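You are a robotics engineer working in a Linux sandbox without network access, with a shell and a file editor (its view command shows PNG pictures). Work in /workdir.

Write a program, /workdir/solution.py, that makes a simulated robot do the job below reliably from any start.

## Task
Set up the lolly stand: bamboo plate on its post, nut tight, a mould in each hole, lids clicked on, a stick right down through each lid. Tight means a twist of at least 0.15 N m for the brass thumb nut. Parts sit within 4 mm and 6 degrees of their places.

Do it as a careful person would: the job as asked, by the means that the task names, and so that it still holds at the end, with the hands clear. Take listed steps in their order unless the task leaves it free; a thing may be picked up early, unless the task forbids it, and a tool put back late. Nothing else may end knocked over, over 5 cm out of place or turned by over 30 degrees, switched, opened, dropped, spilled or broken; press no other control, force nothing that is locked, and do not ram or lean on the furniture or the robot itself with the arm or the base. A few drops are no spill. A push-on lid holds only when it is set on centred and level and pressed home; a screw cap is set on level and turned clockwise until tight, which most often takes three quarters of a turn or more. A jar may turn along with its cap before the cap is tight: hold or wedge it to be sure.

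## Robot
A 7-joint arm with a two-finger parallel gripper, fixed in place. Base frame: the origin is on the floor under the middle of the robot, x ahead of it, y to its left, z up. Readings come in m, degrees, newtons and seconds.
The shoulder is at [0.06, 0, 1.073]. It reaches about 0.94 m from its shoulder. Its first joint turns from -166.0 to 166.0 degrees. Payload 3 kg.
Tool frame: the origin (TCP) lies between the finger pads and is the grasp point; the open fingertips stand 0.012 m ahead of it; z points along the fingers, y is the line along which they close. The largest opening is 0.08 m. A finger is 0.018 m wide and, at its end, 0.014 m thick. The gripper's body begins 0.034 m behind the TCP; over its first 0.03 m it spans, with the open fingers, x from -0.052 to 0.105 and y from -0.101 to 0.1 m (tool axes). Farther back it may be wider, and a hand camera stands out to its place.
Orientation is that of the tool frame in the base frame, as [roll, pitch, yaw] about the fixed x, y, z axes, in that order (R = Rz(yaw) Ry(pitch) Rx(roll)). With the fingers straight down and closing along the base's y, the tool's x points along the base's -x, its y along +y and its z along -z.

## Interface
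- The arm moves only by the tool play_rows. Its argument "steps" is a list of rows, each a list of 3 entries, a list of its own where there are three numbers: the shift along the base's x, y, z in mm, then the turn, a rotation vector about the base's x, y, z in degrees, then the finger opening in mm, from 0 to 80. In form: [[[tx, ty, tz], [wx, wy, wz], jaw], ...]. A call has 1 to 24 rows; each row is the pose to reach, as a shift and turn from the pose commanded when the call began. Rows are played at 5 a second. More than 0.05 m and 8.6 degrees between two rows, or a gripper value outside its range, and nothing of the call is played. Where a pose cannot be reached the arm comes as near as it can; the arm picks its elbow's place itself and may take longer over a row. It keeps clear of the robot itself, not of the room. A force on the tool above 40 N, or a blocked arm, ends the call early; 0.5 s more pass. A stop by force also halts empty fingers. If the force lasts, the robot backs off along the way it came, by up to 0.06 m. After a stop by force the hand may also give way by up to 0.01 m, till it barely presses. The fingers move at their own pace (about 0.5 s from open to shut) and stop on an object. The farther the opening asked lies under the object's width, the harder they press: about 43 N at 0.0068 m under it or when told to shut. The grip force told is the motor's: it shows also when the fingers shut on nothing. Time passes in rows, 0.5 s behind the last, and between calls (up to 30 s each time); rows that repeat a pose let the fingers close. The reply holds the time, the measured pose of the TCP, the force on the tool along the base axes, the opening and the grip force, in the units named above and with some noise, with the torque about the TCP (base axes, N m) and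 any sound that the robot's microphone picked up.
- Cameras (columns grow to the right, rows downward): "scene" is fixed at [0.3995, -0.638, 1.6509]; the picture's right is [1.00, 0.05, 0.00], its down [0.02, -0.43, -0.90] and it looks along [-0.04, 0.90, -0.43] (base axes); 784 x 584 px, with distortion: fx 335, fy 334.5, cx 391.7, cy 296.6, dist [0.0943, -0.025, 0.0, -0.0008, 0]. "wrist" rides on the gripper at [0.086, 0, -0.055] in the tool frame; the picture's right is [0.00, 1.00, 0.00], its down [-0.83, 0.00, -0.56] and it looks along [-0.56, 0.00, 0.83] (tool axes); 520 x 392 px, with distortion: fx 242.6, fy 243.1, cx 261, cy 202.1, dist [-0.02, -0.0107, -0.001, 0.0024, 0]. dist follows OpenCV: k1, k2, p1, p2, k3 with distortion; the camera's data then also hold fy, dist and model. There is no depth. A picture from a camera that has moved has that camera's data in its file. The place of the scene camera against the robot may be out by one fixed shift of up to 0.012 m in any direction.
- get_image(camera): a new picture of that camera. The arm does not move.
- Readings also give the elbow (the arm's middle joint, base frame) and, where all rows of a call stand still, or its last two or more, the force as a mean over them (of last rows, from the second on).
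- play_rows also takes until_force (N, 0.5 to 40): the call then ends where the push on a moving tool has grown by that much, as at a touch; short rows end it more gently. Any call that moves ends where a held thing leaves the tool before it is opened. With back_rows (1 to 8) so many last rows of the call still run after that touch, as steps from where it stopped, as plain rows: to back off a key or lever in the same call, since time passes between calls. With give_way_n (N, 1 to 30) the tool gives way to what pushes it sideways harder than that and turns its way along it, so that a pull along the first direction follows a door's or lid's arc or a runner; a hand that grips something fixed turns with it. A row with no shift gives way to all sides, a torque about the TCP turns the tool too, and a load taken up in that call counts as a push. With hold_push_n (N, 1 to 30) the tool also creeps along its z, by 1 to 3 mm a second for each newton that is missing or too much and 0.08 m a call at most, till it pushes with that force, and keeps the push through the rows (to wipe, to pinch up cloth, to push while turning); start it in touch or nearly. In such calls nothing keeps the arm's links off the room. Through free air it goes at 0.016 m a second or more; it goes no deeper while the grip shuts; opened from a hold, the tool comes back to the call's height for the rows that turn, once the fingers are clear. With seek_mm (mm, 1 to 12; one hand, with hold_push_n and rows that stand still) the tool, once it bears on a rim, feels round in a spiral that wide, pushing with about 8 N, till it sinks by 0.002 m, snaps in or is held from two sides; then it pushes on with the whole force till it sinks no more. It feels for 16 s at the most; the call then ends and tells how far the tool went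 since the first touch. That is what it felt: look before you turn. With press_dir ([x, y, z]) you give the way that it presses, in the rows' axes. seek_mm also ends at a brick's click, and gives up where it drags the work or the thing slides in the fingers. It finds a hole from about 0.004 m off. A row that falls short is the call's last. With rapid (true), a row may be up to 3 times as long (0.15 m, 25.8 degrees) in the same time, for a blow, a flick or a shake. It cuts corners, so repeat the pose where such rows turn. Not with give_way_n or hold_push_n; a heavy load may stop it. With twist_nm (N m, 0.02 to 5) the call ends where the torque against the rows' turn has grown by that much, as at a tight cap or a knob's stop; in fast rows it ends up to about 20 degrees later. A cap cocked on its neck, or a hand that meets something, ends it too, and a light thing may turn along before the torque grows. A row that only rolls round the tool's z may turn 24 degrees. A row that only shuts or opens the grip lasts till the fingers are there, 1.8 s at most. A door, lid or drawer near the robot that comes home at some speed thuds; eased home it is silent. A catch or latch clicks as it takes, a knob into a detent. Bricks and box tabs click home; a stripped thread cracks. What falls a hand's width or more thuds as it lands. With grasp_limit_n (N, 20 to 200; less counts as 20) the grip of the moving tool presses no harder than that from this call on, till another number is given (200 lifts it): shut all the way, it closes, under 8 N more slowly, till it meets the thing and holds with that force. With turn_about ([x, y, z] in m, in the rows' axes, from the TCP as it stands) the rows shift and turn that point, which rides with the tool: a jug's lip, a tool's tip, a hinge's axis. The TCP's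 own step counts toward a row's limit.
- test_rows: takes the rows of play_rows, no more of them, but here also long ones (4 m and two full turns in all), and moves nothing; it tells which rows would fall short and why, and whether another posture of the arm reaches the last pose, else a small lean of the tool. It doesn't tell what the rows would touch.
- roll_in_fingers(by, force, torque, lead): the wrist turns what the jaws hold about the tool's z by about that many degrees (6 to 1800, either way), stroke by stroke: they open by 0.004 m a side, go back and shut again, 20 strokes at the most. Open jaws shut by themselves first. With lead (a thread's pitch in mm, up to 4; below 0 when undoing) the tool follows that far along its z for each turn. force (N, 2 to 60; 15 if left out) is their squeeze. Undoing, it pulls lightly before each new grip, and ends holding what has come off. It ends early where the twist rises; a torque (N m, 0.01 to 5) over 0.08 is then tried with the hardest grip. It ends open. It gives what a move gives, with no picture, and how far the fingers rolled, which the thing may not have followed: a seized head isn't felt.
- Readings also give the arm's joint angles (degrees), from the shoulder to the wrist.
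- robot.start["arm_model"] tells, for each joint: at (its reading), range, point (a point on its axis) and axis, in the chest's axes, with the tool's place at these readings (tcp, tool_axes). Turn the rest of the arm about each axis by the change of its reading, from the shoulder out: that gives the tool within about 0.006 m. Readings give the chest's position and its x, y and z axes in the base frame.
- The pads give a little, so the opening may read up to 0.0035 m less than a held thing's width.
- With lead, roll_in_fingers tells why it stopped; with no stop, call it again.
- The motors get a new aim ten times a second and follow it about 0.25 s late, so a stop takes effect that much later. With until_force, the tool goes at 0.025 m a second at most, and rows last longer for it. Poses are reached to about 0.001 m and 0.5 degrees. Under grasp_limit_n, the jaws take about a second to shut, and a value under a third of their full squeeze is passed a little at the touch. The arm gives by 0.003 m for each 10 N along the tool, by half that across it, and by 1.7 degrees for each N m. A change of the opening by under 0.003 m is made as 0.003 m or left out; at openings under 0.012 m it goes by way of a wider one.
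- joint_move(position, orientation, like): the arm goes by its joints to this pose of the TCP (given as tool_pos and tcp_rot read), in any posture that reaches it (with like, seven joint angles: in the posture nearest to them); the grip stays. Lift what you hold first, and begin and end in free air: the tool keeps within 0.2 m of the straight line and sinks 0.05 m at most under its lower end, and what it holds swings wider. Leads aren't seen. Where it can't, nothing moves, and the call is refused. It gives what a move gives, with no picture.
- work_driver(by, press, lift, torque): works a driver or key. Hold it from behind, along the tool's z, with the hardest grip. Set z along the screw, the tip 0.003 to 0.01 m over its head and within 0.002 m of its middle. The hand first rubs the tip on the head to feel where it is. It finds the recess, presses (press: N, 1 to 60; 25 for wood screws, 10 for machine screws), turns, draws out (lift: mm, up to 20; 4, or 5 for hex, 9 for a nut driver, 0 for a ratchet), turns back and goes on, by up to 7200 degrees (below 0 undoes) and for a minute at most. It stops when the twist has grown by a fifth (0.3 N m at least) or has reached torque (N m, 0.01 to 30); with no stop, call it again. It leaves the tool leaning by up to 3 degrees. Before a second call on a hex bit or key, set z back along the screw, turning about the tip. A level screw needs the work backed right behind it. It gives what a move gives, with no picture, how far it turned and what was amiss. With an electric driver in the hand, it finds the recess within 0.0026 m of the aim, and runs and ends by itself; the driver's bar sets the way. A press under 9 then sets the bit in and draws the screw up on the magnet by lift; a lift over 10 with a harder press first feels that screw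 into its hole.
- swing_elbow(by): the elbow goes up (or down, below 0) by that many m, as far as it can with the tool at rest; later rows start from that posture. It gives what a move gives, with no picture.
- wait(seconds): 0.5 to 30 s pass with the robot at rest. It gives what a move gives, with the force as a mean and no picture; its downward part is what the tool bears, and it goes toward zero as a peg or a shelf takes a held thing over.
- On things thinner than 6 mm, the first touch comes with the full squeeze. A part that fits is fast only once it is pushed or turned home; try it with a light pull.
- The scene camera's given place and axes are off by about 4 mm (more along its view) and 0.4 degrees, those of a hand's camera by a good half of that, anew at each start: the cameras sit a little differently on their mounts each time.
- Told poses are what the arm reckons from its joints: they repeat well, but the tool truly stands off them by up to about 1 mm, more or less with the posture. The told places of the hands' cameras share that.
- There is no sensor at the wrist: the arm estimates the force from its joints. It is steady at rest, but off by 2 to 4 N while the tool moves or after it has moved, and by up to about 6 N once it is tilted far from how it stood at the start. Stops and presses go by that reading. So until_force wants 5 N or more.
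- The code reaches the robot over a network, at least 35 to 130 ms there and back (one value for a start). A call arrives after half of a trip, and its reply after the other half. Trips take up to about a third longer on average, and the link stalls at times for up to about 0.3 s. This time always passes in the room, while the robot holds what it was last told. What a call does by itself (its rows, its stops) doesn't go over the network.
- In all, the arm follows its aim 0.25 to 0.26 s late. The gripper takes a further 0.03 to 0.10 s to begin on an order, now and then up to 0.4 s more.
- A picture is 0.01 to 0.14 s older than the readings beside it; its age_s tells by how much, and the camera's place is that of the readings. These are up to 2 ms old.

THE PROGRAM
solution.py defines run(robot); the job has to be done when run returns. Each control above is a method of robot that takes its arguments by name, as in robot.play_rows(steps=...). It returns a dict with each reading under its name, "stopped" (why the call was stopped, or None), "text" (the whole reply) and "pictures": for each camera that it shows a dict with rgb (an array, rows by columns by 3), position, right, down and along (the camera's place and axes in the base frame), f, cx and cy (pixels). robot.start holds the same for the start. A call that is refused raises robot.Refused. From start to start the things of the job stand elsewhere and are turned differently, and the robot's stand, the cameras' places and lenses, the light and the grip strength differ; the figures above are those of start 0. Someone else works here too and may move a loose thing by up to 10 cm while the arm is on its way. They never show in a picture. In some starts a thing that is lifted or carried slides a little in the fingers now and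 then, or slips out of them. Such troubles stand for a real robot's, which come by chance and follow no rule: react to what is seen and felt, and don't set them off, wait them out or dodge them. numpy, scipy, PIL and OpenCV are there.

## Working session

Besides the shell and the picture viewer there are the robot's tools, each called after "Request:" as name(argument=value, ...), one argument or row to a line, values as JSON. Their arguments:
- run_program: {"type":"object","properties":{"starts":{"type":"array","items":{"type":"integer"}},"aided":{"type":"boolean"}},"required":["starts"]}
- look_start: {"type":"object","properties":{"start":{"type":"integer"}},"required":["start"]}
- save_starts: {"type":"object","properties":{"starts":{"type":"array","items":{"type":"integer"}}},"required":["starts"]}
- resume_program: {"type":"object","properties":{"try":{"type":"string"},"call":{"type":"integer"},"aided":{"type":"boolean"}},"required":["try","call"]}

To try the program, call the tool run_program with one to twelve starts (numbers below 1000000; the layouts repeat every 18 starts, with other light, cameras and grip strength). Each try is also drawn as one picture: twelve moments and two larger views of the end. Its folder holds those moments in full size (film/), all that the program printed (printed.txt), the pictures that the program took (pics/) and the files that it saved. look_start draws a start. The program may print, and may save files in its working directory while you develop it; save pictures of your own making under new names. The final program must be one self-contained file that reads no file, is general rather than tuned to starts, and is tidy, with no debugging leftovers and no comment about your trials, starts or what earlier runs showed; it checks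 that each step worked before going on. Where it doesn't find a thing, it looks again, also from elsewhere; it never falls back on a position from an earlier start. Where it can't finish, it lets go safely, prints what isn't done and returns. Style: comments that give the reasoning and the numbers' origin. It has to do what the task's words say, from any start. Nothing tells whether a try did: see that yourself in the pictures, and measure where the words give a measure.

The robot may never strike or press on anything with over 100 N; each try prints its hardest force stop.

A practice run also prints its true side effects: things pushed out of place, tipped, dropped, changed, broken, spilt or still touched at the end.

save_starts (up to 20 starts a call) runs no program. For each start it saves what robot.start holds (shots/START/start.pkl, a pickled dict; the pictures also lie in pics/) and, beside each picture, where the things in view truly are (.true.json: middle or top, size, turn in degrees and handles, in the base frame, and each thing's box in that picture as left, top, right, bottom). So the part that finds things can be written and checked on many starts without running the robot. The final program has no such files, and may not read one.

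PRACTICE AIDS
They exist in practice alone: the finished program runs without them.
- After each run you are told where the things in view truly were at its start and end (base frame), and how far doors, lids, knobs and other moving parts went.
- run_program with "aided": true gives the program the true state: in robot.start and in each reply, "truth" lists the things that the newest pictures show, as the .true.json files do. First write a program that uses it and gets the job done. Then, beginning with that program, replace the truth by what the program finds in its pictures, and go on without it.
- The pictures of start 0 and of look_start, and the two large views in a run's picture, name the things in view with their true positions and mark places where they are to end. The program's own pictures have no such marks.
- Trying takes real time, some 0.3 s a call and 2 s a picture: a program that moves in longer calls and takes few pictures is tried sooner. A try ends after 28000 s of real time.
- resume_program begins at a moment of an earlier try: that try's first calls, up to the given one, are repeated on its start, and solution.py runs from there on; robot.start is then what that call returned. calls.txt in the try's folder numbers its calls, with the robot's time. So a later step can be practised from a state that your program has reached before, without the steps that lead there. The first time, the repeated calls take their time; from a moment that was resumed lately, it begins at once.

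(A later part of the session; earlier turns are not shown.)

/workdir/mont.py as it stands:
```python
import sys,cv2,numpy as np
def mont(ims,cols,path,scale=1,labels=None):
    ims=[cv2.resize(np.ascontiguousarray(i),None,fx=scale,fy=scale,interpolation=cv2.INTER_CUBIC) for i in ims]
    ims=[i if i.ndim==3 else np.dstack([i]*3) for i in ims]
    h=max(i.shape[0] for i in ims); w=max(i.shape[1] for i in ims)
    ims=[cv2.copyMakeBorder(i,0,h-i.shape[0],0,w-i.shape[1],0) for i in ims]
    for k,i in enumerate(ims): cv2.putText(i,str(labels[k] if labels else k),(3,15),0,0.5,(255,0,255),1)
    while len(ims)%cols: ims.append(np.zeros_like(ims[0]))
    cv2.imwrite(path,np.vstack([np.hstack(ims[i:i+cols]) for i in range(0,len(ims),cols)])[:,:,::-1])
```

```bash
cd /workdir && cat src/c_view.py src/d_things.py
```

```text
# ---------------------------------------------------------------------------- pictures
# Colour differences that are zero on grey, so that shadows and steel leave no edge in them,
# each with the slope per pixel below which an edge counts as grain.
TINTS = {
    "straw": (lambda r, g, b: np.maximum(np.minimum(1.3 * g - 0.3 * r, r) - b, 0), 0.010),
    "brown": (lambda r, g, b: np.maximum(r - b, 0), 0.012),
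    "brass": (lambda r, g, b: np.minimum(g, r) - 1.5 * b, 0.015),
    "teal": (lambda r, g, b: np.maximum(g - r, 0), 0.010),
    "dark": (lambda r, g, b: 1 - (r + g + b) / 3, 0.012),
}


def sample(image, pixels, how=cv2.INTER_LINEAR):
    """The image's values at these places; zero outside of it."""
    places = pixels.reshape(-1, pixels.shape[-2], 2).astype(np.float32)
    return cv2.remap(image, places, None, how).reshape(pixels.shape[:-1] + image.shape[2:])


def slopes(image, blur):
    smooth = cv2.GaussianBlur(image, (0, 0), blur)
    return np.dstack([cv2.Scharr(smooth, -1, 1, 0), cv2.Scharr(smooth, -1, 0, 1)]) / 32


class Eye:
    """The wrist camera's true place against the told one; all its pictures share it."""
    mount = upright()


class View:
    """One wrist picture with the hand's pose, its opening and what it holds."""

    def __init__(self, eye, picture, hand, opening, held=None):
        self.eye, self.hand, self.opening, self.held = eye, hand, opening, held
        self.rgb = self.balanced(np.asarray(picture["rgb"], np.float32))
        axes = np.c_[picture["right"], picture["down"], picture["along"]]
        self.told = Pose(np.array(picture["position"]), Rotation.from_matrix(axes).as_matrix())
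        self.focal = np.array([picture["f"], picture.get("fy", picture["f"])])
        self.centre = np.array([picture["cx"], picture["cy"]])
        self.distortion = np.array(picture.get("dist", np.zeros(5)), float)
        self.tints, self.edges = {}, {}

    @staticmethod
    def balanced(rgb):
        """Makes the pale worktop grey; a well exposed one (level 190) then has the value 1."""
        pixels = cv2.blur(rgb, (5, 5))[::4, ::4].reshape(-1, 3)
        low, high = pixels.min(1), pixels.max(1)
        pale = pixels[(low > 0.68 * high) & (high < 250)
                      & (low >= min(110, np.percentile(low, 80)))]
        white = np.median(pale, axis=0) if len(pale) else np.ones(3, np.float32)
        return rgb * (white.mean() / white / 190)

    def tint(self, name):
        if name not in self.tints:
            self.tints[name] = TINTS[name][0](*np.moveaxis(self.rgb, 2, 0))
        return self.tints[name]

    def slope(self, name):
        if name not in self.edges:
            self.edges[name] = slopes(self.tint(name), 0.7)
        return self.edges[name]

    @property
    def camera(self):
        return self.told @ self.eye.mount

    def project(self, points):
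        camera = self.camera
        local = (points - camera.p) @ camera.R
        x, y = np.moveaxis(local[..., :2] / np.maximum(local[..., 2:], 0.005), -1, 0)
        # The lens formula folds back far outside the picture, so it is frozen there.
        u, v = np.clip(x, -1.3, 1.3), np.clip(y, -1.3, 1.3)
        k1, k2, p1, p2, k3 = self.distortion
        r = u * u + v * v
        scale = 1 + r * (k1 + r * (k2 + r * k3))
        return self.centre + self.focal * np.stack(
            [x * scale + 2 * p1 * u * v + p2 * (r + 2 * u * u),
             y * scale + 2 * p2 * u * v + p1 * (r + 2 * v * v)], -1)

    def masked(self, mask, bodies):
        """The mask without the convex bodies and a margin of three pixels round them."""
        mask = mask.copy()
        for body in bodies:
            cv2.fillConvexPoly(mask, cv2.convexHull(np.int32(self.project(body).round())), 0)
        return cv2.erode(mask, np.ones((7, 7)), borderType=cv2.BORDER_CONSTANT, borderValue=0)

    @cached_property
    def past_hand(self):
        """One where the hand is not in the way. Its body may show in the lowest tenth."""
        mask = np.ones(self.rgb.shape[:2], np.float32)
        mask[int(0.9 * len(mask)):] = 0
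        return self.masked(mask, [self.hand(finger(self.opening, side)) for side in (1, -1)])

    @cached_property
    def past_load(self):
        """One where neither the hand nor what it holds is in the way."""
        if self.held is None:
            return self.past_hand
        pose = self.hand @ self.held.pose
        return self.masked(self.past_hand, [pose(c.points) for c in self.held.shape.solids])
# ---------------------------------------------------------------------------- the things
@dataclass(eq=False)
class Contour:
    """A convex outline. Inside there is more of the tint (sign 1), less (-1) or either (0).

    It is that of a "solid", of a flat "mark", or the upper edge of an "outer" or "inner"
    wall, which is sharp only where the wall faces away from the camera.
    """
    points: np.ndarray
    tint: str
    sign: int = 1
    role: str = "solid"


@dataclass(eq=False)
class Shape:
    contours: list
    height: float
    blocks: list            # (top, radius, half sizes) of the room it takes when upright
    count: int = 1

    @property
    def solids(self):
        return [c for c in self.contours if c.role in ("solid", "outer")]

    @cached_property
    def points(self):
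        return np.vstack([c.points for c in self.contours])


def lathed(*profile):
    return np.vstack([circle(radius, z) for radius, z in profile])


def face(length, width, z):
    return np.array([[x * length / 2, y * width / 2, z] for x in (-1, 1) for y in (-1, 1)])


def block_of(size):
    return size[2], 0.0, (size[0] / 2, size[1] / 2)


# The outlines are those that the camera sees, with the parts' rounded edges taken off.
SHAPES = {
    "stand": Shape([Contour(np.vstack([face(*BASE[:2], z) for z in (0.003, 0.0087)]), "dark")],
                   STUD_TOP, [block_of(BASE), block_of((POST_WIDTH, POST_WIDTH, SHOULDER)),
                              (STUD_TOP, 0.006)]),
    "plate": Shape([Contour(face(*PLATE), "straw", 1, "outer")]
                   + [Contour(circle(HOLE_RADIUS, PLATE[2]) + [x, 0, 0], "straw", -1, "inner")
                      for x in HOLES], PLATE[2], [block_of(PLATE)]),
    "nut": Shape([Contour(lathed((0.008, 0), (0.013, 0.004), (0.013, 0.014),
                                 (0.012, NUT_HEIGHT)), "brass"),
                  Contour(circle(0.0033, NUT_HEIGHT), "dark", 1, "mark")],
                 NUT_HEIGHT, [(NUT_HEIGHT, NUT_RADIUS)]),
    "mould": Shape([Contour(lathed((0.0103, 0), (0.0137, 0.008), (0.0172, 0.025),
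                                   (0.0174, 0.0774)), "dark", 0),
                    Contour(circle(0.0153, 0.0785), "dark", 1, "mark")],
                   MOULD_HEIGHT, [(MOULD_HEIGHT, MOULD_RADIUS)], 4),
    "lid": Shape([Contour(lathed((0.0203, 0), (0.0203, 0.012)), "teal"),
                  Contour(lathed((0.010, 0.012), (0.0096, LID_HEIGHT)), "teal"),
                  Contour(face(0.0146, 0.0074, 0.0225), "dark", 0, "mark")],
                 LID_HEIGHT, [(0.013, LID_RADIUS), (LID_HEIGHT, 0.010)], 4),
    "stick": Shape([Contour(np.vstack([face(width, STICK[1], z) for width, z in (
        (0.005, 0), (STICK[0], 0.004), (STICK[0], STICK[2] - 0.004), (0.005, STICK[2]))]),
        "straw")], STICK[2], [block_of(STICK)], 4),
    "rack": Shape([Contour(slab(RACK), "brown")], RACK[2], [block_of(RACK)]),
    "glass": Shape([Contour(circle(GLASS_RADIUS, GLASS_HEIGHT), "dark", 0, "mark")],
                   GLASS_HEIGHT, [(GLASS_HEIGHT, GLASS_RADIUS)]),
}


@dataclass(eq=False)
class Thing:
    kind: str
    pose: Pose
    support: float = 0.0        # the share of its outline that was last found in the pictures

    @property
    def shape(self):
        return SHAPES[self.kind]

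    @property
    def middle(self):
        return self.pose(UP * self.shape.height / 2)

    @property
    def blocks(self):
        if self.pose.lean < 4:
            return [Block(self.pose, self.pose.p[2] + top, *size) for top, *size in self.shape.blocks]
        # A thing that leans or lies is covered by a row of posts along its axis.
        radius = np.linalg.norm(self.shape.points[:, :2], axis=1).max()
        spine = self.pose(np.outer(np.linspace(0, self.shape.height, 12), UP))
        return [Block(upright(*p), p[2] + radius, radius) for p in spine]
```

```bash
cd /workdir && cat src/e_fit.py src/f_find.py
```

```text
# ---------------------------------------------------------------------------- measuring
def polygon_points(flat, points, spacing, most=120):
    """Evenly spaced points on the hull of flat, as blends of points, with their way along it."""
    order = cv2.convexHull(np.float32(flat), returnPoints=False).ravel()
    after = np.roll(order, -1)
    lengths = np.linalg.norm(flat[after] - flat[order], axis=1)
    ends = np.cumsum(lengths)
    count = int(np.clip(ends[-1] / spacing, 8, most))
    at = (np.arange(count) + 0.5) * ends[-1] / count
    side = np.searchsorted(ends, at)
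    way = points[after[side]] - points[order[side]]
    left = (ends[side] - at) / np.maximum(lengths[side], 1e-9)
    return points[after[side]] - left[:, None] * way, unit(way)


def agreement(slope, normals, contour):
    """From 1, for a clear edge of the contour's kind across these normals, down to -1."""
    power = (slope ** 2).sum(-1)
    along = (slope * normals).sum(-1)
    total = power + TINTS[contour.tint][1] ** 2
    if contour.sign:
        return -contour.sign * (along / np.sqrt(total)) ** 3
    return (2 * along ** 2 - power) / total


class Trace:
    """The visible points of one contour of a thing in one view."""

    def __init__(self, view, thing, contour, blocks, mask):
        self.view, self.contour = view, contour
        pose = thing.pose
        points, way = polygon_points(view.project(pose(contour.points)), contour.points, 2.5)
        world = pose(points)
        pixels = view.project(world)
        along = unit(view.project(pose(points + 1e-4 * way)) - pixels)
        normals = np.c_[along[:, 1], -along[:, 0]]
        sight = unit(view.camera.p - world)
        seen = sample(mask, pixels) > 0.99
        if contour.role == "solid":
            for other in thing.shape.solids:
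                if other is not contour:
                    hull = cv2.convexHull(np.float32(view.project(pose(other.points))))
                    seen &= [cv2.pointPolygonTest(hull, tuple(p), True) < -0.5 for p in pixels]
        else:
            seen &= sight @ pose.R[:, 2] > 0.2
            facing = (np.cross(pose.R[:, 2], way @ pose.R.T) * sight).sum(1)
            seen &= {"mark": True, "outer": facing < 0.02, "inner": facing > -0.02}[contour.role]
        rays = world[:, None] + sight[:, None] * np.arange(0.004, 0.16, 0.004)[:, None]
        for block in blocks:
            if block.top > world[:, 2].min() + 0.002 and apart(block.pose.p, pose.p) < 0.25:
                inside = block.distance(rays.reshape(-1, 3)) < 0.0015
                seen &= ~inside.reshape(len(rays), -1).any(1) | (world[:, 2] > block.top - 0.002)
        self.points, self.pixels, self.normals = points[seen], pixels[seen], normals[seen]

    def slopes_at(self, offsets):
        places = self.pixels + offsets[:, None, None] * self.normals
        return sample(self.view.slope(self.contour.tint), places, cv2.INTER_CUBIC)

    def score(self, shifts):
        """How well the picture agrees with the trace, shifted as a whole by each of these."""
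        slope = sample(self.view.slope(self.contour.tint), self.pixels + shifts[:, None])
        return agreement(slope, self.normals, self.contour).sum(1)

    def confirmed(self):
        near = self.slopes_at(np.array([-0.7, 0.0, 0.7]))
        return agreement(near, self.normals, self.contour).max(0) > 0.6

    def edges(self, reach):
        """The clearest edge within reach pixels of each point: its place and its weight."""
        offsets = np.arange(-reach - 1, reach + 1.1, 0.5)
        slope = self.slopes_at(offsets)
        rise = (slope * self.normals).sum(-1)
        rise = -self.contour.sign * rise if self.contour.sign else np.abs(rise)
        peak = (rise[2:-2] >= rise[1:-3]) & (rise[2:-2] > rise[3:-1])
        near = np.exp(-(offsets[2:-2, None] / reach) ** 2)
        best = 2 + np.argmax(peak * near * np.maximum(rise[2:-2], 0), axis=0)
        each = np.arange(len(best))
        before, top, after = (rise[best + k, each] for k in (-2, 0, 2))
        vertex = np.clip((after - before) / np.maximum(4 * top - 2 * (before + after), 1e-6), -1, 1)
        weight = agreement(slope[best, each], self.normals, self.contour) * peak[best - 2, each]
        return self.pixels + (offsets[best] + vertex)[:, None] * self.normals, np.maximum(weight, 0)


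def traces_of(thing, view, blocks=(), in_hand=False):
    mask = view.past_hand if in_hand else view.past_load
    found = [Trace(view, thing, contour, blocks, mask) for contour in thing.shape.contours]
    return [trace for trace in found if len(trace.points)]


def freedom(shift, spin=(0, 0, 0), axes=np.eye(3)):
    """The motions that a fit may use, one a row: as far as expected along and about the axes."""
    rows = np.diag(np.r_[shift, spin]) @ np.kron(np.eye(2), axes.T)
    return rows[rows.any(1)]


def moved(pose, motion, pivot):
    spin = turn(motion[3:])
    return Pose(pivot + motion[:3] + spin @ (pose.p - pivot), spin @ pose.R)


def least_misfit(misfit, weights, start, tolerance):
    """Gauss-Newton with Cauchy weights. The unknowns are in units of what was expected."""
    q = start
    for _ in range(3):
        now = misfit(q)
        change = np.array([(misfit(q + 0.01 * step) - now) / 0.01 for step in np.eye(len(q))])
        weighted = change * weights / (1 + (now / tolerance) ** 2)
        q = q - np.linalg.solve(weighted @ change.T + np.eye(len(q)), weighted @ now + q)
    return q


def fit(thing, views, motions, blocks=(), search=10, in_hand=False, eye=None):
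    """The thing, moved till its outlines lie on the edges in the pictures.

    It may be up to search pixels off at first. With eye, the camera's mounting is fitted too.
    """
    mounting = freedom([0.003, 0.003, 0.006], [0.3] * 3) if eye else np.zeros((0, 6))
    mount = eye.mount if eye else None

    def placed(q):
        if eye:
            eye.mount = moved(mount, q[len(motions):] @ mounting, mount.p)
        return Thing(thing.kind, moved(thing.pose, q[:len(motions)] @ motions, thing.middle))

    def misfit(q):
        pose = placed(q).pose
        return np.concatenate([((t.view.project(pose(t.points)) - pixels) * t.normals).sum(1)
                               for t, pixels, _ in matches])

    q = np.zeros(len(motions) + len(mounting))
    shifts = np.mgrid[-search:search + 1, -search:search + 1].reshape(2, -1).T
    for reach in (None, 4.0, 2.5, 1.5):
        matches = []
        for view in views:
            traces = traces_of(placed(q), view, blocks, in_hand)
            if reach:
                matches += [(t, *t.edges(reach)) for t in traces]
            elif traces:
                near = 1 - 0.15 * np.linalg.norm(shifts, axis=1) / max(search, 1)
                best = shifts[np.argmax(near * sum(t.score(shifts) for t in traces))]
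                matches += [(t, t.pixels + best, np.ones(len(t.pixels))) for t in traces]
        if not matches:
            return Thing(thing.kind, thing.pose)
        q = least_misfit(misfit, np.concatenate([m[2] for m in matches]), q, (reach or 12) / 3)
    result = placed(q)
    hits = [hit for view in views for t in traces_of(result, view, blocks, in_hand)
            for hit in t.confirmed()]
    result.support = sum(hits) / max(len(hits), 20)     # a few points prove nothing
    return result
# ---------------------------------------------------------------------------- finding
ON_WORKTOP = freedom([0.004, 0.004, 0], [0, 0, 4])
FOUND = 0.6         # least support of a thing that is there; clutter gives about 0.4


@dataclass(eq=False)
class Rest:
    """A way in which a thing rests on the worktop, and how it is searched for."""
    kind: str
    level: float            # height at which its outline is seen
    cell: float             # grid of the search
    yaws: range = range(1)
    outlines: int = 1       # so many of its contours lie at that level
    pitch: float = 0.0
    foot: float = 0.0       # height of its origin

    def pose(self, x, y, yaw):
        return upright(x, y, WORKTOP + self.foot, yaw) @ Pose(np.zeros(3), turn([0, self.pitch, 0]))


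STANDING = {rest.kind: rest for rest in (
    Rest("stand", 0.006, 0.003, range(0, 180, 3)),
    Rest("plate", 0.006, 0.003, range(0, 180, 3), outlines=5),
    Rest("rack", 0.020, 0.003, range(0, 180, 5)),
    Rest("nut", 0.010, 0.0015),
    Rest("lid", 0.007, 0.002),
    Rest("mould", MOULD_HEIGHT, 0.001, outlines=2),
    Rest("glass", GLASS_HEIGHT, 0.0012))}


class Chart:
    """A square grid over the worktop, onto which pictures are laid at a chosen height."""

    def __init__(self, centre, radius, cell):
        self.cell, self.size = cell, 8 * int(radius / cell / 4)
        self.corner = np.asarray(centre[:2]) - cell * self.size / 2

    def place(self, row, column):
        return self.corner + self.cell * np.stack([column, row], -1)

    def pixels(self, view, z):
        """Where each cell is in the picture; every eighth is projected, the rest blended."""
        coarse = self.place(*np.mgrid[3.5:self.size:8, 3.5:self.size:8])
        pixels = view.project(np.dstack([coarse, np.full(coarse.shape[:2], z)]))
        return cv2.resize(np.float32(np.clip(pixels, -9000, 9000)), (self.size, self.size))

    def edge_field(self, views, contour, z):
        """The edges' directions summed over the views, and how many views see each cell.

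        Where the sign is free the angle is doubled, so that opposite slopes add up.
        """
        field, seen = 0, 0
        for view in views:
            pixels = self.pixels(view, z)
            mask = cv2.erode(sample(view.past_load, pixels), np.ones((3, 3)))
            slope = slopes(sample(view.tint(contour.tint), pixels), 0.9).view(np.complex64)[..., 0]
            way = slope / np.sqrt(np.abs(slope) ** 2 + TINTS[contour.tint][1] ** 2)
            field, seen = field + mask * (way if contour.sign else way * way), seen + mask
        return field, seen

    def stencil(self, contour, axes):
        """What edge_field shows round a thing with these axes in the middle cell."""
        points = contour.points @ axes.T / self.cell * [1, 1, 0]
        points, way = polygon_points(points[:, :2], points, 0.5, 1000)
        normals = way[:, 1] - 1j * way[:, 0]
        half = 1 + int(np.abs(points).max())
        stencil = np.zeros((2 * half + 1,) * 2, np.complex64)
        np.add.at(stencil, tuple(np.int32(points[:, 1::-1].round()).T + half),
                  -contour.sign * normals if contour.sign else normals ** 2)
        return stencil / len(points)


def guesses(rest, views, centre, radius, count):
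    """The poses at which the thing's outline matches best."""
    def matched(image, stencil):
        return cv2.filter2D(image, -1, stencil, borderType=cv2.BORDER_CONSTANT)

    chart = Chart(centre, radius, rest.cell)
    contours = SHAPES[rest.kind].contours[:rest.outlines]
    fields = [chart.edge_field(views, c, WORKTOP + rest.level) for c in contours]
    best, best_yaw = np.zeros((2, chart.size, chart.size), np.float32)
    for yaw in rest.yaws:
        stencils = [chart.stencil(c, rest.pose(0, 0, yaw).R) for c in contours]
        score = sum(matched(field.real, s.real) + matched(field.imag, s.imag)
                    for (field, _), s in zip(fields, stencils))
        score /= matched(fields[0][1], np.abs(stencils[0])) + 1     # more views, more trust
        best_yaw[score > best] = yaw
        best = np.maximum(best, score)
    peaks = np.argwhere((best == ndimage.maximum_filter(best, int(0.03 / rest.cell))) & (best > 0))
    peaks = sorted(map(tuple, peaks), key=lambda peak: -best[peak])[:count]
    return [rest.pose(*chart.place(*peak), best_yaw[peak]) for peak in peaks]


def find(rest, views, centre, radius, blocks=()):
    """The things that rest like this near centre, the surest first."""
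    things = [fit(Thing(rest.kind, pose), views, ON_WORKTOP, blocks, search=3)
              for pose in guesses(rest, views, centre, radius, 2 * SHAPES[rest.kind].count + 2)]
    found = []
    for thing in sorted(things, key=lambda t: -t.support):
        if thing.support > FOUND and all(apart(thing.middle, t.middle) > 0.025 for t in found):
            found.append(thing)
    return found


def thin_wood(views, centre, radius):
    """The points in space at which every view shows something narrow and straw-coloured."""
    chart, points = Chart(centre, radius, 0.002), []
    ridges = [cv2.morphologyEx(cv2.GaussianBlur(view.tint("straw"), (0, 0), 1.0),
                               cv2.MORPH_TOPHAT, np.ones((15, 15))) for view in views]
    ridges = [np.clip(ridge / 0.04 - 1, 0, 1) for ridge in ridges]      # grain stays under 0.04
    for z in WORKTOP + np.arange(0.002, SEAT["stick"] + STICK[2], 0.003):
        votes, seen = 0, 0
        for view, ridge in zip(views, ridges):
            pixels = chart.pixels(view, z)
            mask = sample(view.past_load, pixels)
            votes, seen = votes + mask * sample(ridge, pixels), seen + mask
        places = chart.place(*np.nonzero((votes > 1.5) & (votes > 0.7 * seen)))
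        points.append(np.c_[places, np.full(len(places), z)])
    return np.vstack(points)


def longest_line(points, random):
    """Which of the points lie on the stick-long line that they fill best (RANSAC)."""
    best, filled = np.zeros(len(points), bool), 0
    for start in points[random.integers(len(points), size=300)]:
        offsets = points - start
        distance = np.linalg.norm(offsets, axis=1)
        partners = np.flatnonzero((distance > 0.04) & (distance < STICK[2]))
        if len(partners):
            partner = random.choice(partners)
            along = offsets @ unit(offsets[partner])
            near = ((distance ** 2 - along ** 2 < 0.004 ** 2)
                    & (np.abs(along - distance[partner] / 2) < STICK[2]))
            fill = np.minimum(np.unique(along[near] // 0.005, return_counts=True)[1], 8).sum()
            if fill > filled:
                best, filled = near, fill
    return best


def fit_stick(pose, views, blocks, search=3):
    loose = freedom([0.003, 0.003, 0.005], [3, 3, 15], pose.R)
    return fit(Thing("stick", pose), views, loose, blocks, search)


def find_sticks(views, centre, radius, blocks=()):
    """Sticks in any attitude. Their lower end may be hidden, so they hang from the upper."""
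    points, random, found = thin_wood(views, centre, radius), np.random.default_rng(0), []
    for block in blocks:
        points = points[block.distance(points) > 0.001]
    for _ in range(8):
        line = points[longest_line(points, random)] if len(points) else points
        if len(line) < 20:
            break
        middle = line.mean(0)
        axis = np.linalg.svd(line - middle, full_matrices=False)[2][0]
        axis *= np.copysign(1, axis[2])
        foot = middle + axis * (((line - middle) @ axis).max() - STICK[2])
        stick = max((fit_stick(Pose(foot, turn_between(UP, axis) @ turn([0, 0, roll])),
                               views, blocks) for roll in range(0, 180, 30)),
                    key=lambda t: t.support)
        if stick.support > FOUND and all(np.linalg.norm(stick.middle - t.middle) > 0.008
                                         for t in found):
            found.append(stick)
        points = points[np.linalg.norm(np.cross(points - middle, axis), axis=1) > 0.009]
    return found
```

```bash
cd /workdir && cat src/x_truthjob.py src/x_log.py src/x_survey.py dev.py ds.py
```

```text
import pickle, json
NAMES={'lolly stand':'stand','bamboo plate':'plate','brass thumb nut':'nut','lolly mould':'mould','slotted lid':'lid','lolly stick':'stick','drinking glass':'glass'}
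HEIGHT={'stand':STUD_TOP,'plate':.008,'nut':.015,'mould':.078,'lid':.022,'stick':.125,'glass':.109}
def blocks_of(kind,pose):
    z=pose.p[2]
    if kind=='stand': return [Block(pose,z+.01,0,(.122,.036)),Block(pose,z+SHOULDER,0,(.011,.011)),Block(pose,z+STUD_TOP,.006)]
    if kind=='plate': return [Block(pose,z+.008,0,(.12,.027))]
    if kind=='stick': return [Block(pose,z+.125,0,(.005,.0015)),Block(pose,.935,0,(.015,.02))]
    return [Block(pose,z+HEIGHT[kind],{'nut':.0135,'mould':.0175,'lid':.021,'glass':.036}[kind])]
class TJ:
    def __init__(s,robot):
        s.r=robot; s.a=Arm(robot); s.log=[]; s.things={}; s.take(robot.start['truth'])
    def take(s,truth):
        s.now=[]
        for t in truth:
            k=NAMES.get(t['name'])
            if k: s.now.append((k,upright(*t['centre'][:2],t['centre'][2]-HEIGHT[k]/2,t['yaw']),t))
        for k in HEIGHT:
            new=[q for kk,q,t in s.now if kk==k and t['tilt']<15]
            old=[q for q in s.things.get(k,[]) if all(apart(q.p,n.p)>.012 for n in new)]
            s.things[k]=(new+old)[:4 if k in('mould','lid','stick') else 1]
    def shot(s,tag):
        r=s.r.get_image(camera='wrist'); s.take(r['truth'])
        s.log.append(dict(tag=tag,truth=r['truth'],tool_pos=s.a.reading['tool_pos'],tcp_rot=s.a.reading['tcp_rot'],opening=s.a.opening))
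        json.dump(s.log,open('log.json','w'))
    def blocks(s,skip=None):
        return [b for k,v in s.things.items() for q in v if q.p[2]<.99 and not(skip and k==skip[0] and apart(q.p,skip[1].p)<.012) for b in blocks_of(k,q)]
    def cost(s,hand,jaw,lift,blocks):
        a=s.a
        if not(a.reaches(hand) and a.reaches(hand.raised(lift))): return np.inf
        c=clearance(hand(hand_points(jaw)),[b for b in blocks if apart(b.pose.p,hand.p)<.3])
        return (max(0,.012-c)/.004)**2+(100 if c<.001 else 0)+(max(0,.04-a.spare_reach(hand.raised(lift)))/.015)**2+max(0,35-a.spare_roll(hand))/15
    def plan(s,kind,pose,targets):
        B=s.blocks((kind,pose)); jaw=GRIP_WIDTH[kind]+.012
        lift={'plate':.08,'nut':.09,'mould':.12,'lid':.1,'stick':.14}[kind]; lift2={'plate':.03,'nut':.03,'mould':.09,'lid':.04,'stick':.13}[kind]
        c=[]
        for tilt in {'plate':[0],'nut':[0],'mould':[0,10,20,30,40],'lid':[0,10,20],'stick':[0,10,20,30]}[kind]:
            tip=.012*np.cos(np.radians(tilt))+.009*np.sin(np.radians(tilt))+.0018
            z={'mould':.069,'stick':.117}.get(kind,tip)
            for h in (np.arange(0,360,{'plate':180,'stick':180}.get(kind,10))):
                for off in ([0,.015,-.015,.03,-.03,.045,-.045] if kind=='plate' else [0]):
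                    g=Pose(np.array([off,0,z]),hand_axes(h,tilt))
                    c.append((s.cost(pose@g,jaw,lift,B)+tilt/15+abs(off)/.03+abs(s.a.split(pose@g)[0]-s.a.split(s.a.aim)[0])/300,g))
        c.sort(key=lambda x:x[0]); best=(np.inf,)
        for k,g in c:
            if k>=best[0]: break
            for t in targets:
                kk=k+s.cost(t@g,jaw-.004,lift2,[b for b in B if b.top>(t@g).p[2]-.0125 and apart(b.pose.p,t.p)>.01])+abs(s.a.split(t@g)[0]-s.a.split(pose@g)[0])/300
                if kk<best[0]: best=(kk,g,t)
        if best[0]==np.inf: raise Setback('no plan')
        print(kind,'plan',round(best[0],1),np.round(s.a.split(pose@best[1])[0]),np.round(s.a.split(best[2]@best[1])[0]),np.round(s.a.split(pose@best[1])[1]),best[1].p.round(3))
        return best[1],best[2],lift,lift2
    def travel(s,to,z):
        a=s.a; st=[]
        for q in (a.aim,to):
            q=q.raised(max(0,z-q.p[2]))
            while a.spare_reach(q)<.006: q=q.shifted(-.005*unit((q.p-a.shoulder)*[1,1,0]))
            st.append(q)
        a.move(*st,to)
    def inhand(s,kind,tag):
        s.shot(tag); h=s.a.pose
        k,q,t=min([x for x in s.now if x[0]==kind],key=lambda x:np.linalg.norm(np.array(x[2]['centre'])-h.p+[0,0,.05 if kind=='stick' else 0]))
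        print('  ',tag,np.round(1000*h.inverse()(t['centre'])),t['tilt'],s.a.opening,s.a.reading['grasp_force'],s.a.reading['time_s'])
        s.things[kind]=[x for x in s.things[kind] if x is not q]
        return h.inverse()@q
    def do(s,kind,x):
        a=s.a; st=s.things['stand'][0]
        free=[q for q in s.things[kind] if q.p[2]<.907]
        if not free: raise Setback('none free')
        pose=min(free,key=lambda q:apart(q.p,st.p)); pose=upright(*pose.p[:2],.904 if kind=='stick' else .9,pose.yaw)
        yaws={'plate':[0,180],'lid':[90,270],'stick':[90,270]}.get(kind,range(0,360,15))
        g,t,lift,lift2=s.plan(kind,pose,[st@upright(x,0,SEAT[kind]+.9-st.p[2],y) for y in yaws]); rel=st.inverse()@t
        a.jaw=.08
        s.travel((pose@g).raised(.05),1.08); s.shot(kind+' pre')
        new=min([q for k,q,_ in s.now if k==kind],key=lambda q:apart(q.p,pose.p))
        if apart(new.p,pose.p)>.004:
            s.things[kind]=[q for q in s.things[kind] if apart(q.p,pose.p)>.003]
            raise Setback(f'MOVED {pose.p} {new.p} {pose.yaw} {new.yaw}')
        a.jaw=GRIP_WIDTH[kind]+.012; a.move((pose@g).raised(.03),pose@g,step=.015); a.set_jaw(0); s.inhand(kind,kind+' grip')
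        if abs(a.opening-GRIP_WIDTH[kind]+.001)>.0015: raise Setback('missed')
        a.move((pose@g).raised(lift)); s.inhand(kind,kind+' lifted')
        over=(t@g).raised(lift2)
        s.travel(over.shifted(.07*unit((pose.p-t.p)*[1,1,0])) if kind=='plate' else over,{'plate':1.01,'nut':1.02,'mould':1.09,'lid':1.06,'stick':1.17}[kind]); h=s.inhand(kind,kind+' over')
        t=s.things['stand'][0]@rel
        end=t@g; d=t.p-(end@h).p
        if np.linalg.norm(d)>.0012: end=end.shifted(d)
        a.move(end.raised({'plate':.026,'nut':.018,'mould':.05,'lid':.014,'stick':.094}[kind])); s.inhand(kind,kind+' mouth')
        a.feel(end.raised(-.006),step=.004); print('   down',np.round((a.pose.p-end.p)*1000,1),(a.reading['stopped'] or '')[:60])
        if kind=='nut':
            for i in range(12):
                h0=a.split(a.aim)[0]; n=int((119-12-a.reading['joint angles'][6])/22)
                stop=None
                if n>0:
                    a.reading=s.r.play_rows(steps=[[[0,0,0],[0,0,-22.*(j+1)],0] for j in range(n)],twist_nm=.35); stop=a.reading['stopped']
                    a.aim=Pose(a.aim.p,a.pose.R if stop else turn([0,0,-22.*n])@a.aim.R)
                print('   stroke',n,a.reading['joint angles'][6],a.reading['tool_pos'],a.reading['tcp_rot'],a.reading['ft_force'],stop and stop[:70])
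                a.set_jaw(.038)
                if stop: break
                a.move(Pose(np.r_[t.p[:2],max(.968,a.aim.p[2]-n*22/360*.001)],hand_axes(a.split(a.aim)[0])))
                n=int((a.reading['joint angles'][6]+209-12)/22)
                a.reading=s.r.play_rows(steps=[[[0,0,0],[0,0,22.*(j+1)],38] for j in range(n)]); a.aim=Pose(a.aim.p,turn([0,0,22.*n])@a.aim.R)
                a.set_jaw(0)
        elif a.pose.p[2]-end.p[2]>.004:
            a.play([a.aim]*3,hold_push_n=8,seek_mm=4,press_dir=[0,0,-1]); a.aim=a.pose; print('   SEEK',np.round((a.pose.p-end.p)*1000,1),a.reading['text'].split('\n')[-2:])
        if kind=='lid':
            q=a.aim; a.feel(q.raised(-.018),30,.002); print('   press',np.round((a.pose.p-end.p)*1000,1),a.reading['ft_force'],a.heard('snap'),bool(a.reading['stopped'])); a.play(a.between(a.aim,q,.01))
        a.set_jaw(GRIP_WIDTH[kind]+.010); a.move(end.raised(.04)); s.shot(kind+' placed')
        k,q,tt=min([x for x in s.now if x[0]==kind],key=lambda x:apart(x[1].p,t.p)); print('   placed',np.round((q.p-t.p)*1000,1),tt['tilt'])
    def survey(s):
        a=s.a; c=(s.things['stand'][0].p+s.things['plate'][0].p)/2-a.shoulder; a.jaw=.08
        for d in (-25,0,25):
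            az=bearing(c)+d; r=min(.62,np.hypot(*c[:2]))
            s.travel(Pose(np.r_[a.shoulder[:2]+r*turn([0,0,az])[:2,0],1.17],hand_axes(az,12)),1.15); s.shot('survey')
import sys
def run(robot):
    sys.stdout=open('out.txt','w',buffering=1)
    s=TJ(robot); a=s.a
    s.shot('start'); s.survey()
    p=s.things['plate'][0]; az=bearing(p.p-a.shoulder); h=az+wrap(p.yaw+90-az,180)
    for d in (0,90,170):
        s.travel(Pose(np.r_[p.p[:2],1.06],hand_axes(h+d)),1.06); s.shot('calib')
    for kind,xs in (('plate',[0]),('nut',[0]),('mould',HOLES),('lid',HOLES),('stick',HOLES)):
        for x in xs:
            for k in range(2):
                try: s.do(kind,x); break
                except Setback as e:
                    print('SETBACK',kind,e,a.reading['time_s'],a.reading['tool_pos'],a.opening,[l for l in a.reading['text'].split('\n') if not l.startswith(('time_s','tool_pos','tcp_rot','elbow','chest','opening','grasp_force','moment'))])
                    a.set_jaw(GRIP_WIDTH[kind]+.012); s.shot('setback'); a.move(a.aim.raised(.03)); s.survey()
                    print('   NOW',[(t['centre'],t['tilt']) for k,q,t in s.now if k==kind])
    s.survey()


# ---------------------------------------------------------------------------- practice log
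import json as _json, sys as _sys, traceback as _tb
class Logged:
    def __init__(s, robot):
        s.r = robot; s.start = robot.start; s.Refused = robot.Refused; s.last = robot.start; s.log = []; s.n = 0
        s.calls = open('rows.txt', 'w', buffering=1)
    def __getattr__(s, name):
        def call(**k):
            r = getattr(s.r, name)(**k); s.n += 1
            where = '>'.join(f.name for f in _tb.extract_stack()[:-1] if f.filename == _tb.extract_stack()[-1].filename and f.name not in ('run', '<listcomp>', 'look', 'play', '<module>'))
            if name == 'get_image':
                if k['camera'] == 'wrist':
                    s.log.append(dict(tag=where, n=s.n, truth=r.get('truth', []), tool_pos=s.last['tool_pos'], tcp_rot=s.last['tcp_rot'], opening=s.last['opening']))
                    _json.dump(s.log, open('log.json', 'w'))
                print(s.n, 'PIC', len(s.log) - 1, where, file=s.calls)
            elif 'tool_pos' in r:
                s.last = r
                print(s.n, name[:4], where, {a: b for a, b in k.items() if a != 'steps'}, len(k.get('steps', [])), r['time_s'], r['tool_pos'], r['tcp_rot'], r['ft_force'], r['opening'], r['joint angles'],
                      (r['stopped'] or '')[:75], [l for l in r['text'].splitlines() if l.startswith('heard')], file=s.calls)
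            else:
                print(s.n, name, where, r['text'][:300], file=s.calls)
            return r
        return call
_run = run
def run(robot):
    out = _sys.stdout; _sys.stdout = open('out.txt', 'w', buffering=1)
    try: _run(Logged(robot))
    except Exception: print(_tb.format_exc())
    _sys.stdout = out; print(open('out.txt').read()[-300:])
def run(robot):
    a=Arm(robot); a.jaw=.08
    def look(): return robot.get_image(camera='wrist')['truth']
    T=look(); az=bearing(a.aim.p-a.shoulder); p=np.r_[a.aim.p[:2],1.25]
    for d in (-60,0,60):
        a.move(Pose(p,hand_axes(az+d))); T+=look()
    T+=robot.start['truth']
    pl=np.array([t['centre'] for t in T if t['name']=='bamboo plate'][0]); az=bearing(pl-a.shoulder)
    for d in (180,90,0,-70):
        a.move(Pose(np.r_[pl[:2],1.06],hand_axes(az+d))); look()
    r0=apart(pl,a.shoulder)
    def arc(r,b,z,t): return Pose(np.r_[a.shoulder[:2]+r*turn([0,0,b])[:2,0],z],hand_axes(b,t))
    for r,ds in ((r0,(-26,0,26)),(min(r0+.21,.71),(30,15,0,-15,-30))):
        for d in ds: a.move(arc(r,az+d,1.17,12)); T+=look()
    for name in ('lolly stick',):
        c=np.mean([t['centre'] for t in T if t['name']==name],0); b=bearing(c-a.shoulder)
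        for dx,dy in ((-.03,-.09),(.07,-.04),(.07,.09),(-.03,.04)):
            a.move(Pose(np.r_[c[:2],1.13]+turn([0,0,b])@[dx,dy,0],hand_axes(b,15))); look()
import glob,ds,numpy as np,cv2,sys,os
from mont import mont
np.set_printoptions(suppress=True,linewidth=200,precision=2)
for _f in sorted(glob.glob('/workdir/src/[a-h]_*.py')): exec(compile(open(_f).read(),_f,'exec'))
RUNS=['runs/007_start5']+sorted(glob.glob('runs/009*'))
NAMES={'lolly stand':'stand','bamboo plate':'plate','brass thumb nut':'nut','lolly mould':'mould','slotted lid':'lid','lolly stick':'stick','drinking glass':'glass'}
TALL={'stand':.067,'plate':.008,'nut':.015,'mould':.078,'lid':.022,'stick':.125,'glass':.109}
def truth(e,kind,maxtilt=5):
    return [upright(*t['centre'][:2],t['foot_top_z'][0],t['yaw']) for t in e['truth'] if NAMES.get(t['name'])==kind and t['tilt']<=maxtilt]
def view(e,eye=None):
    h=Pose(np.array(e['tool_pos']),Rotation.from_euler('xyz',e['tcp_rot'],degrees=True).as_matrix())
    return View(eye or Eye(),dict(e['pic'],rgb=ds.rgb(e)),h,e['opening'])
def crop(im,c,r,out=200):
    s=out/(2*r); M=np.array([[s,0,out/2-s*c[0]],[0,s,out/2-s*c[1]]])
    return np.clip(cv2.warpAffine(im,M,(out,out),flags=cv2.INTER_CUBIC),0,255).astype(np.uint8),M
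def overlay(v,things,c=None,r=None,out=300,in_hand=False,blocks=()):
    P=v.project(np.vstack([t.pose(t.shape.points) for t in things])); P=np.clip(P,0,[520,392])
    if c is None: c=(P.min(0)+P.max(0))/2; r=np.ptp(P,axis=0).max()/2+6
    im,M=crop(v.rgb*190,c,r,out)
    for t in things:
        for tr in traces_of(t,v,blocks,in_hand):
            for p,ok in zip(tr.pixels,tr.confirmed()): cv2.circle(im,tuple(np.int32((M@np.r_[p,1]).round())),1,(0,0,255) if ok else (255,0,0),-1)
    return im
FLAT=freedom([.004,.004,0],[0,0,3])
def calibrated(L):
    eye=Eye(); C=[e for e in L if e['tag']=='calib']; V=[view(e,eye) for e in C]
    t=Thing('plate',truth(C[0],'plate')[0])
    for k in range(2): t=fit(t,V,FLAT,eye=eye)
    return eye,t,V
import json,glob,cv2,numpy as np
def load(d):
    log=json.load(open(d+'/log.json')); f=sorted(glob.glob(d+'/pics/*_wrist.json'))[1:]
    out=[]
    for e,j in zip(log,f):
        p={k:(np.array(v) if isinstance(v,list) else v) for k,v in json.load(open(j)).items()}; e['pic']=p; e['file']=j[:-4]+'png'; out.append(e)
    assert len(f)==len(log),(len(f),len(log))
    return out
def rgb(e): return cv2.imread(e['file'])[:,:,::-1].copy()
```

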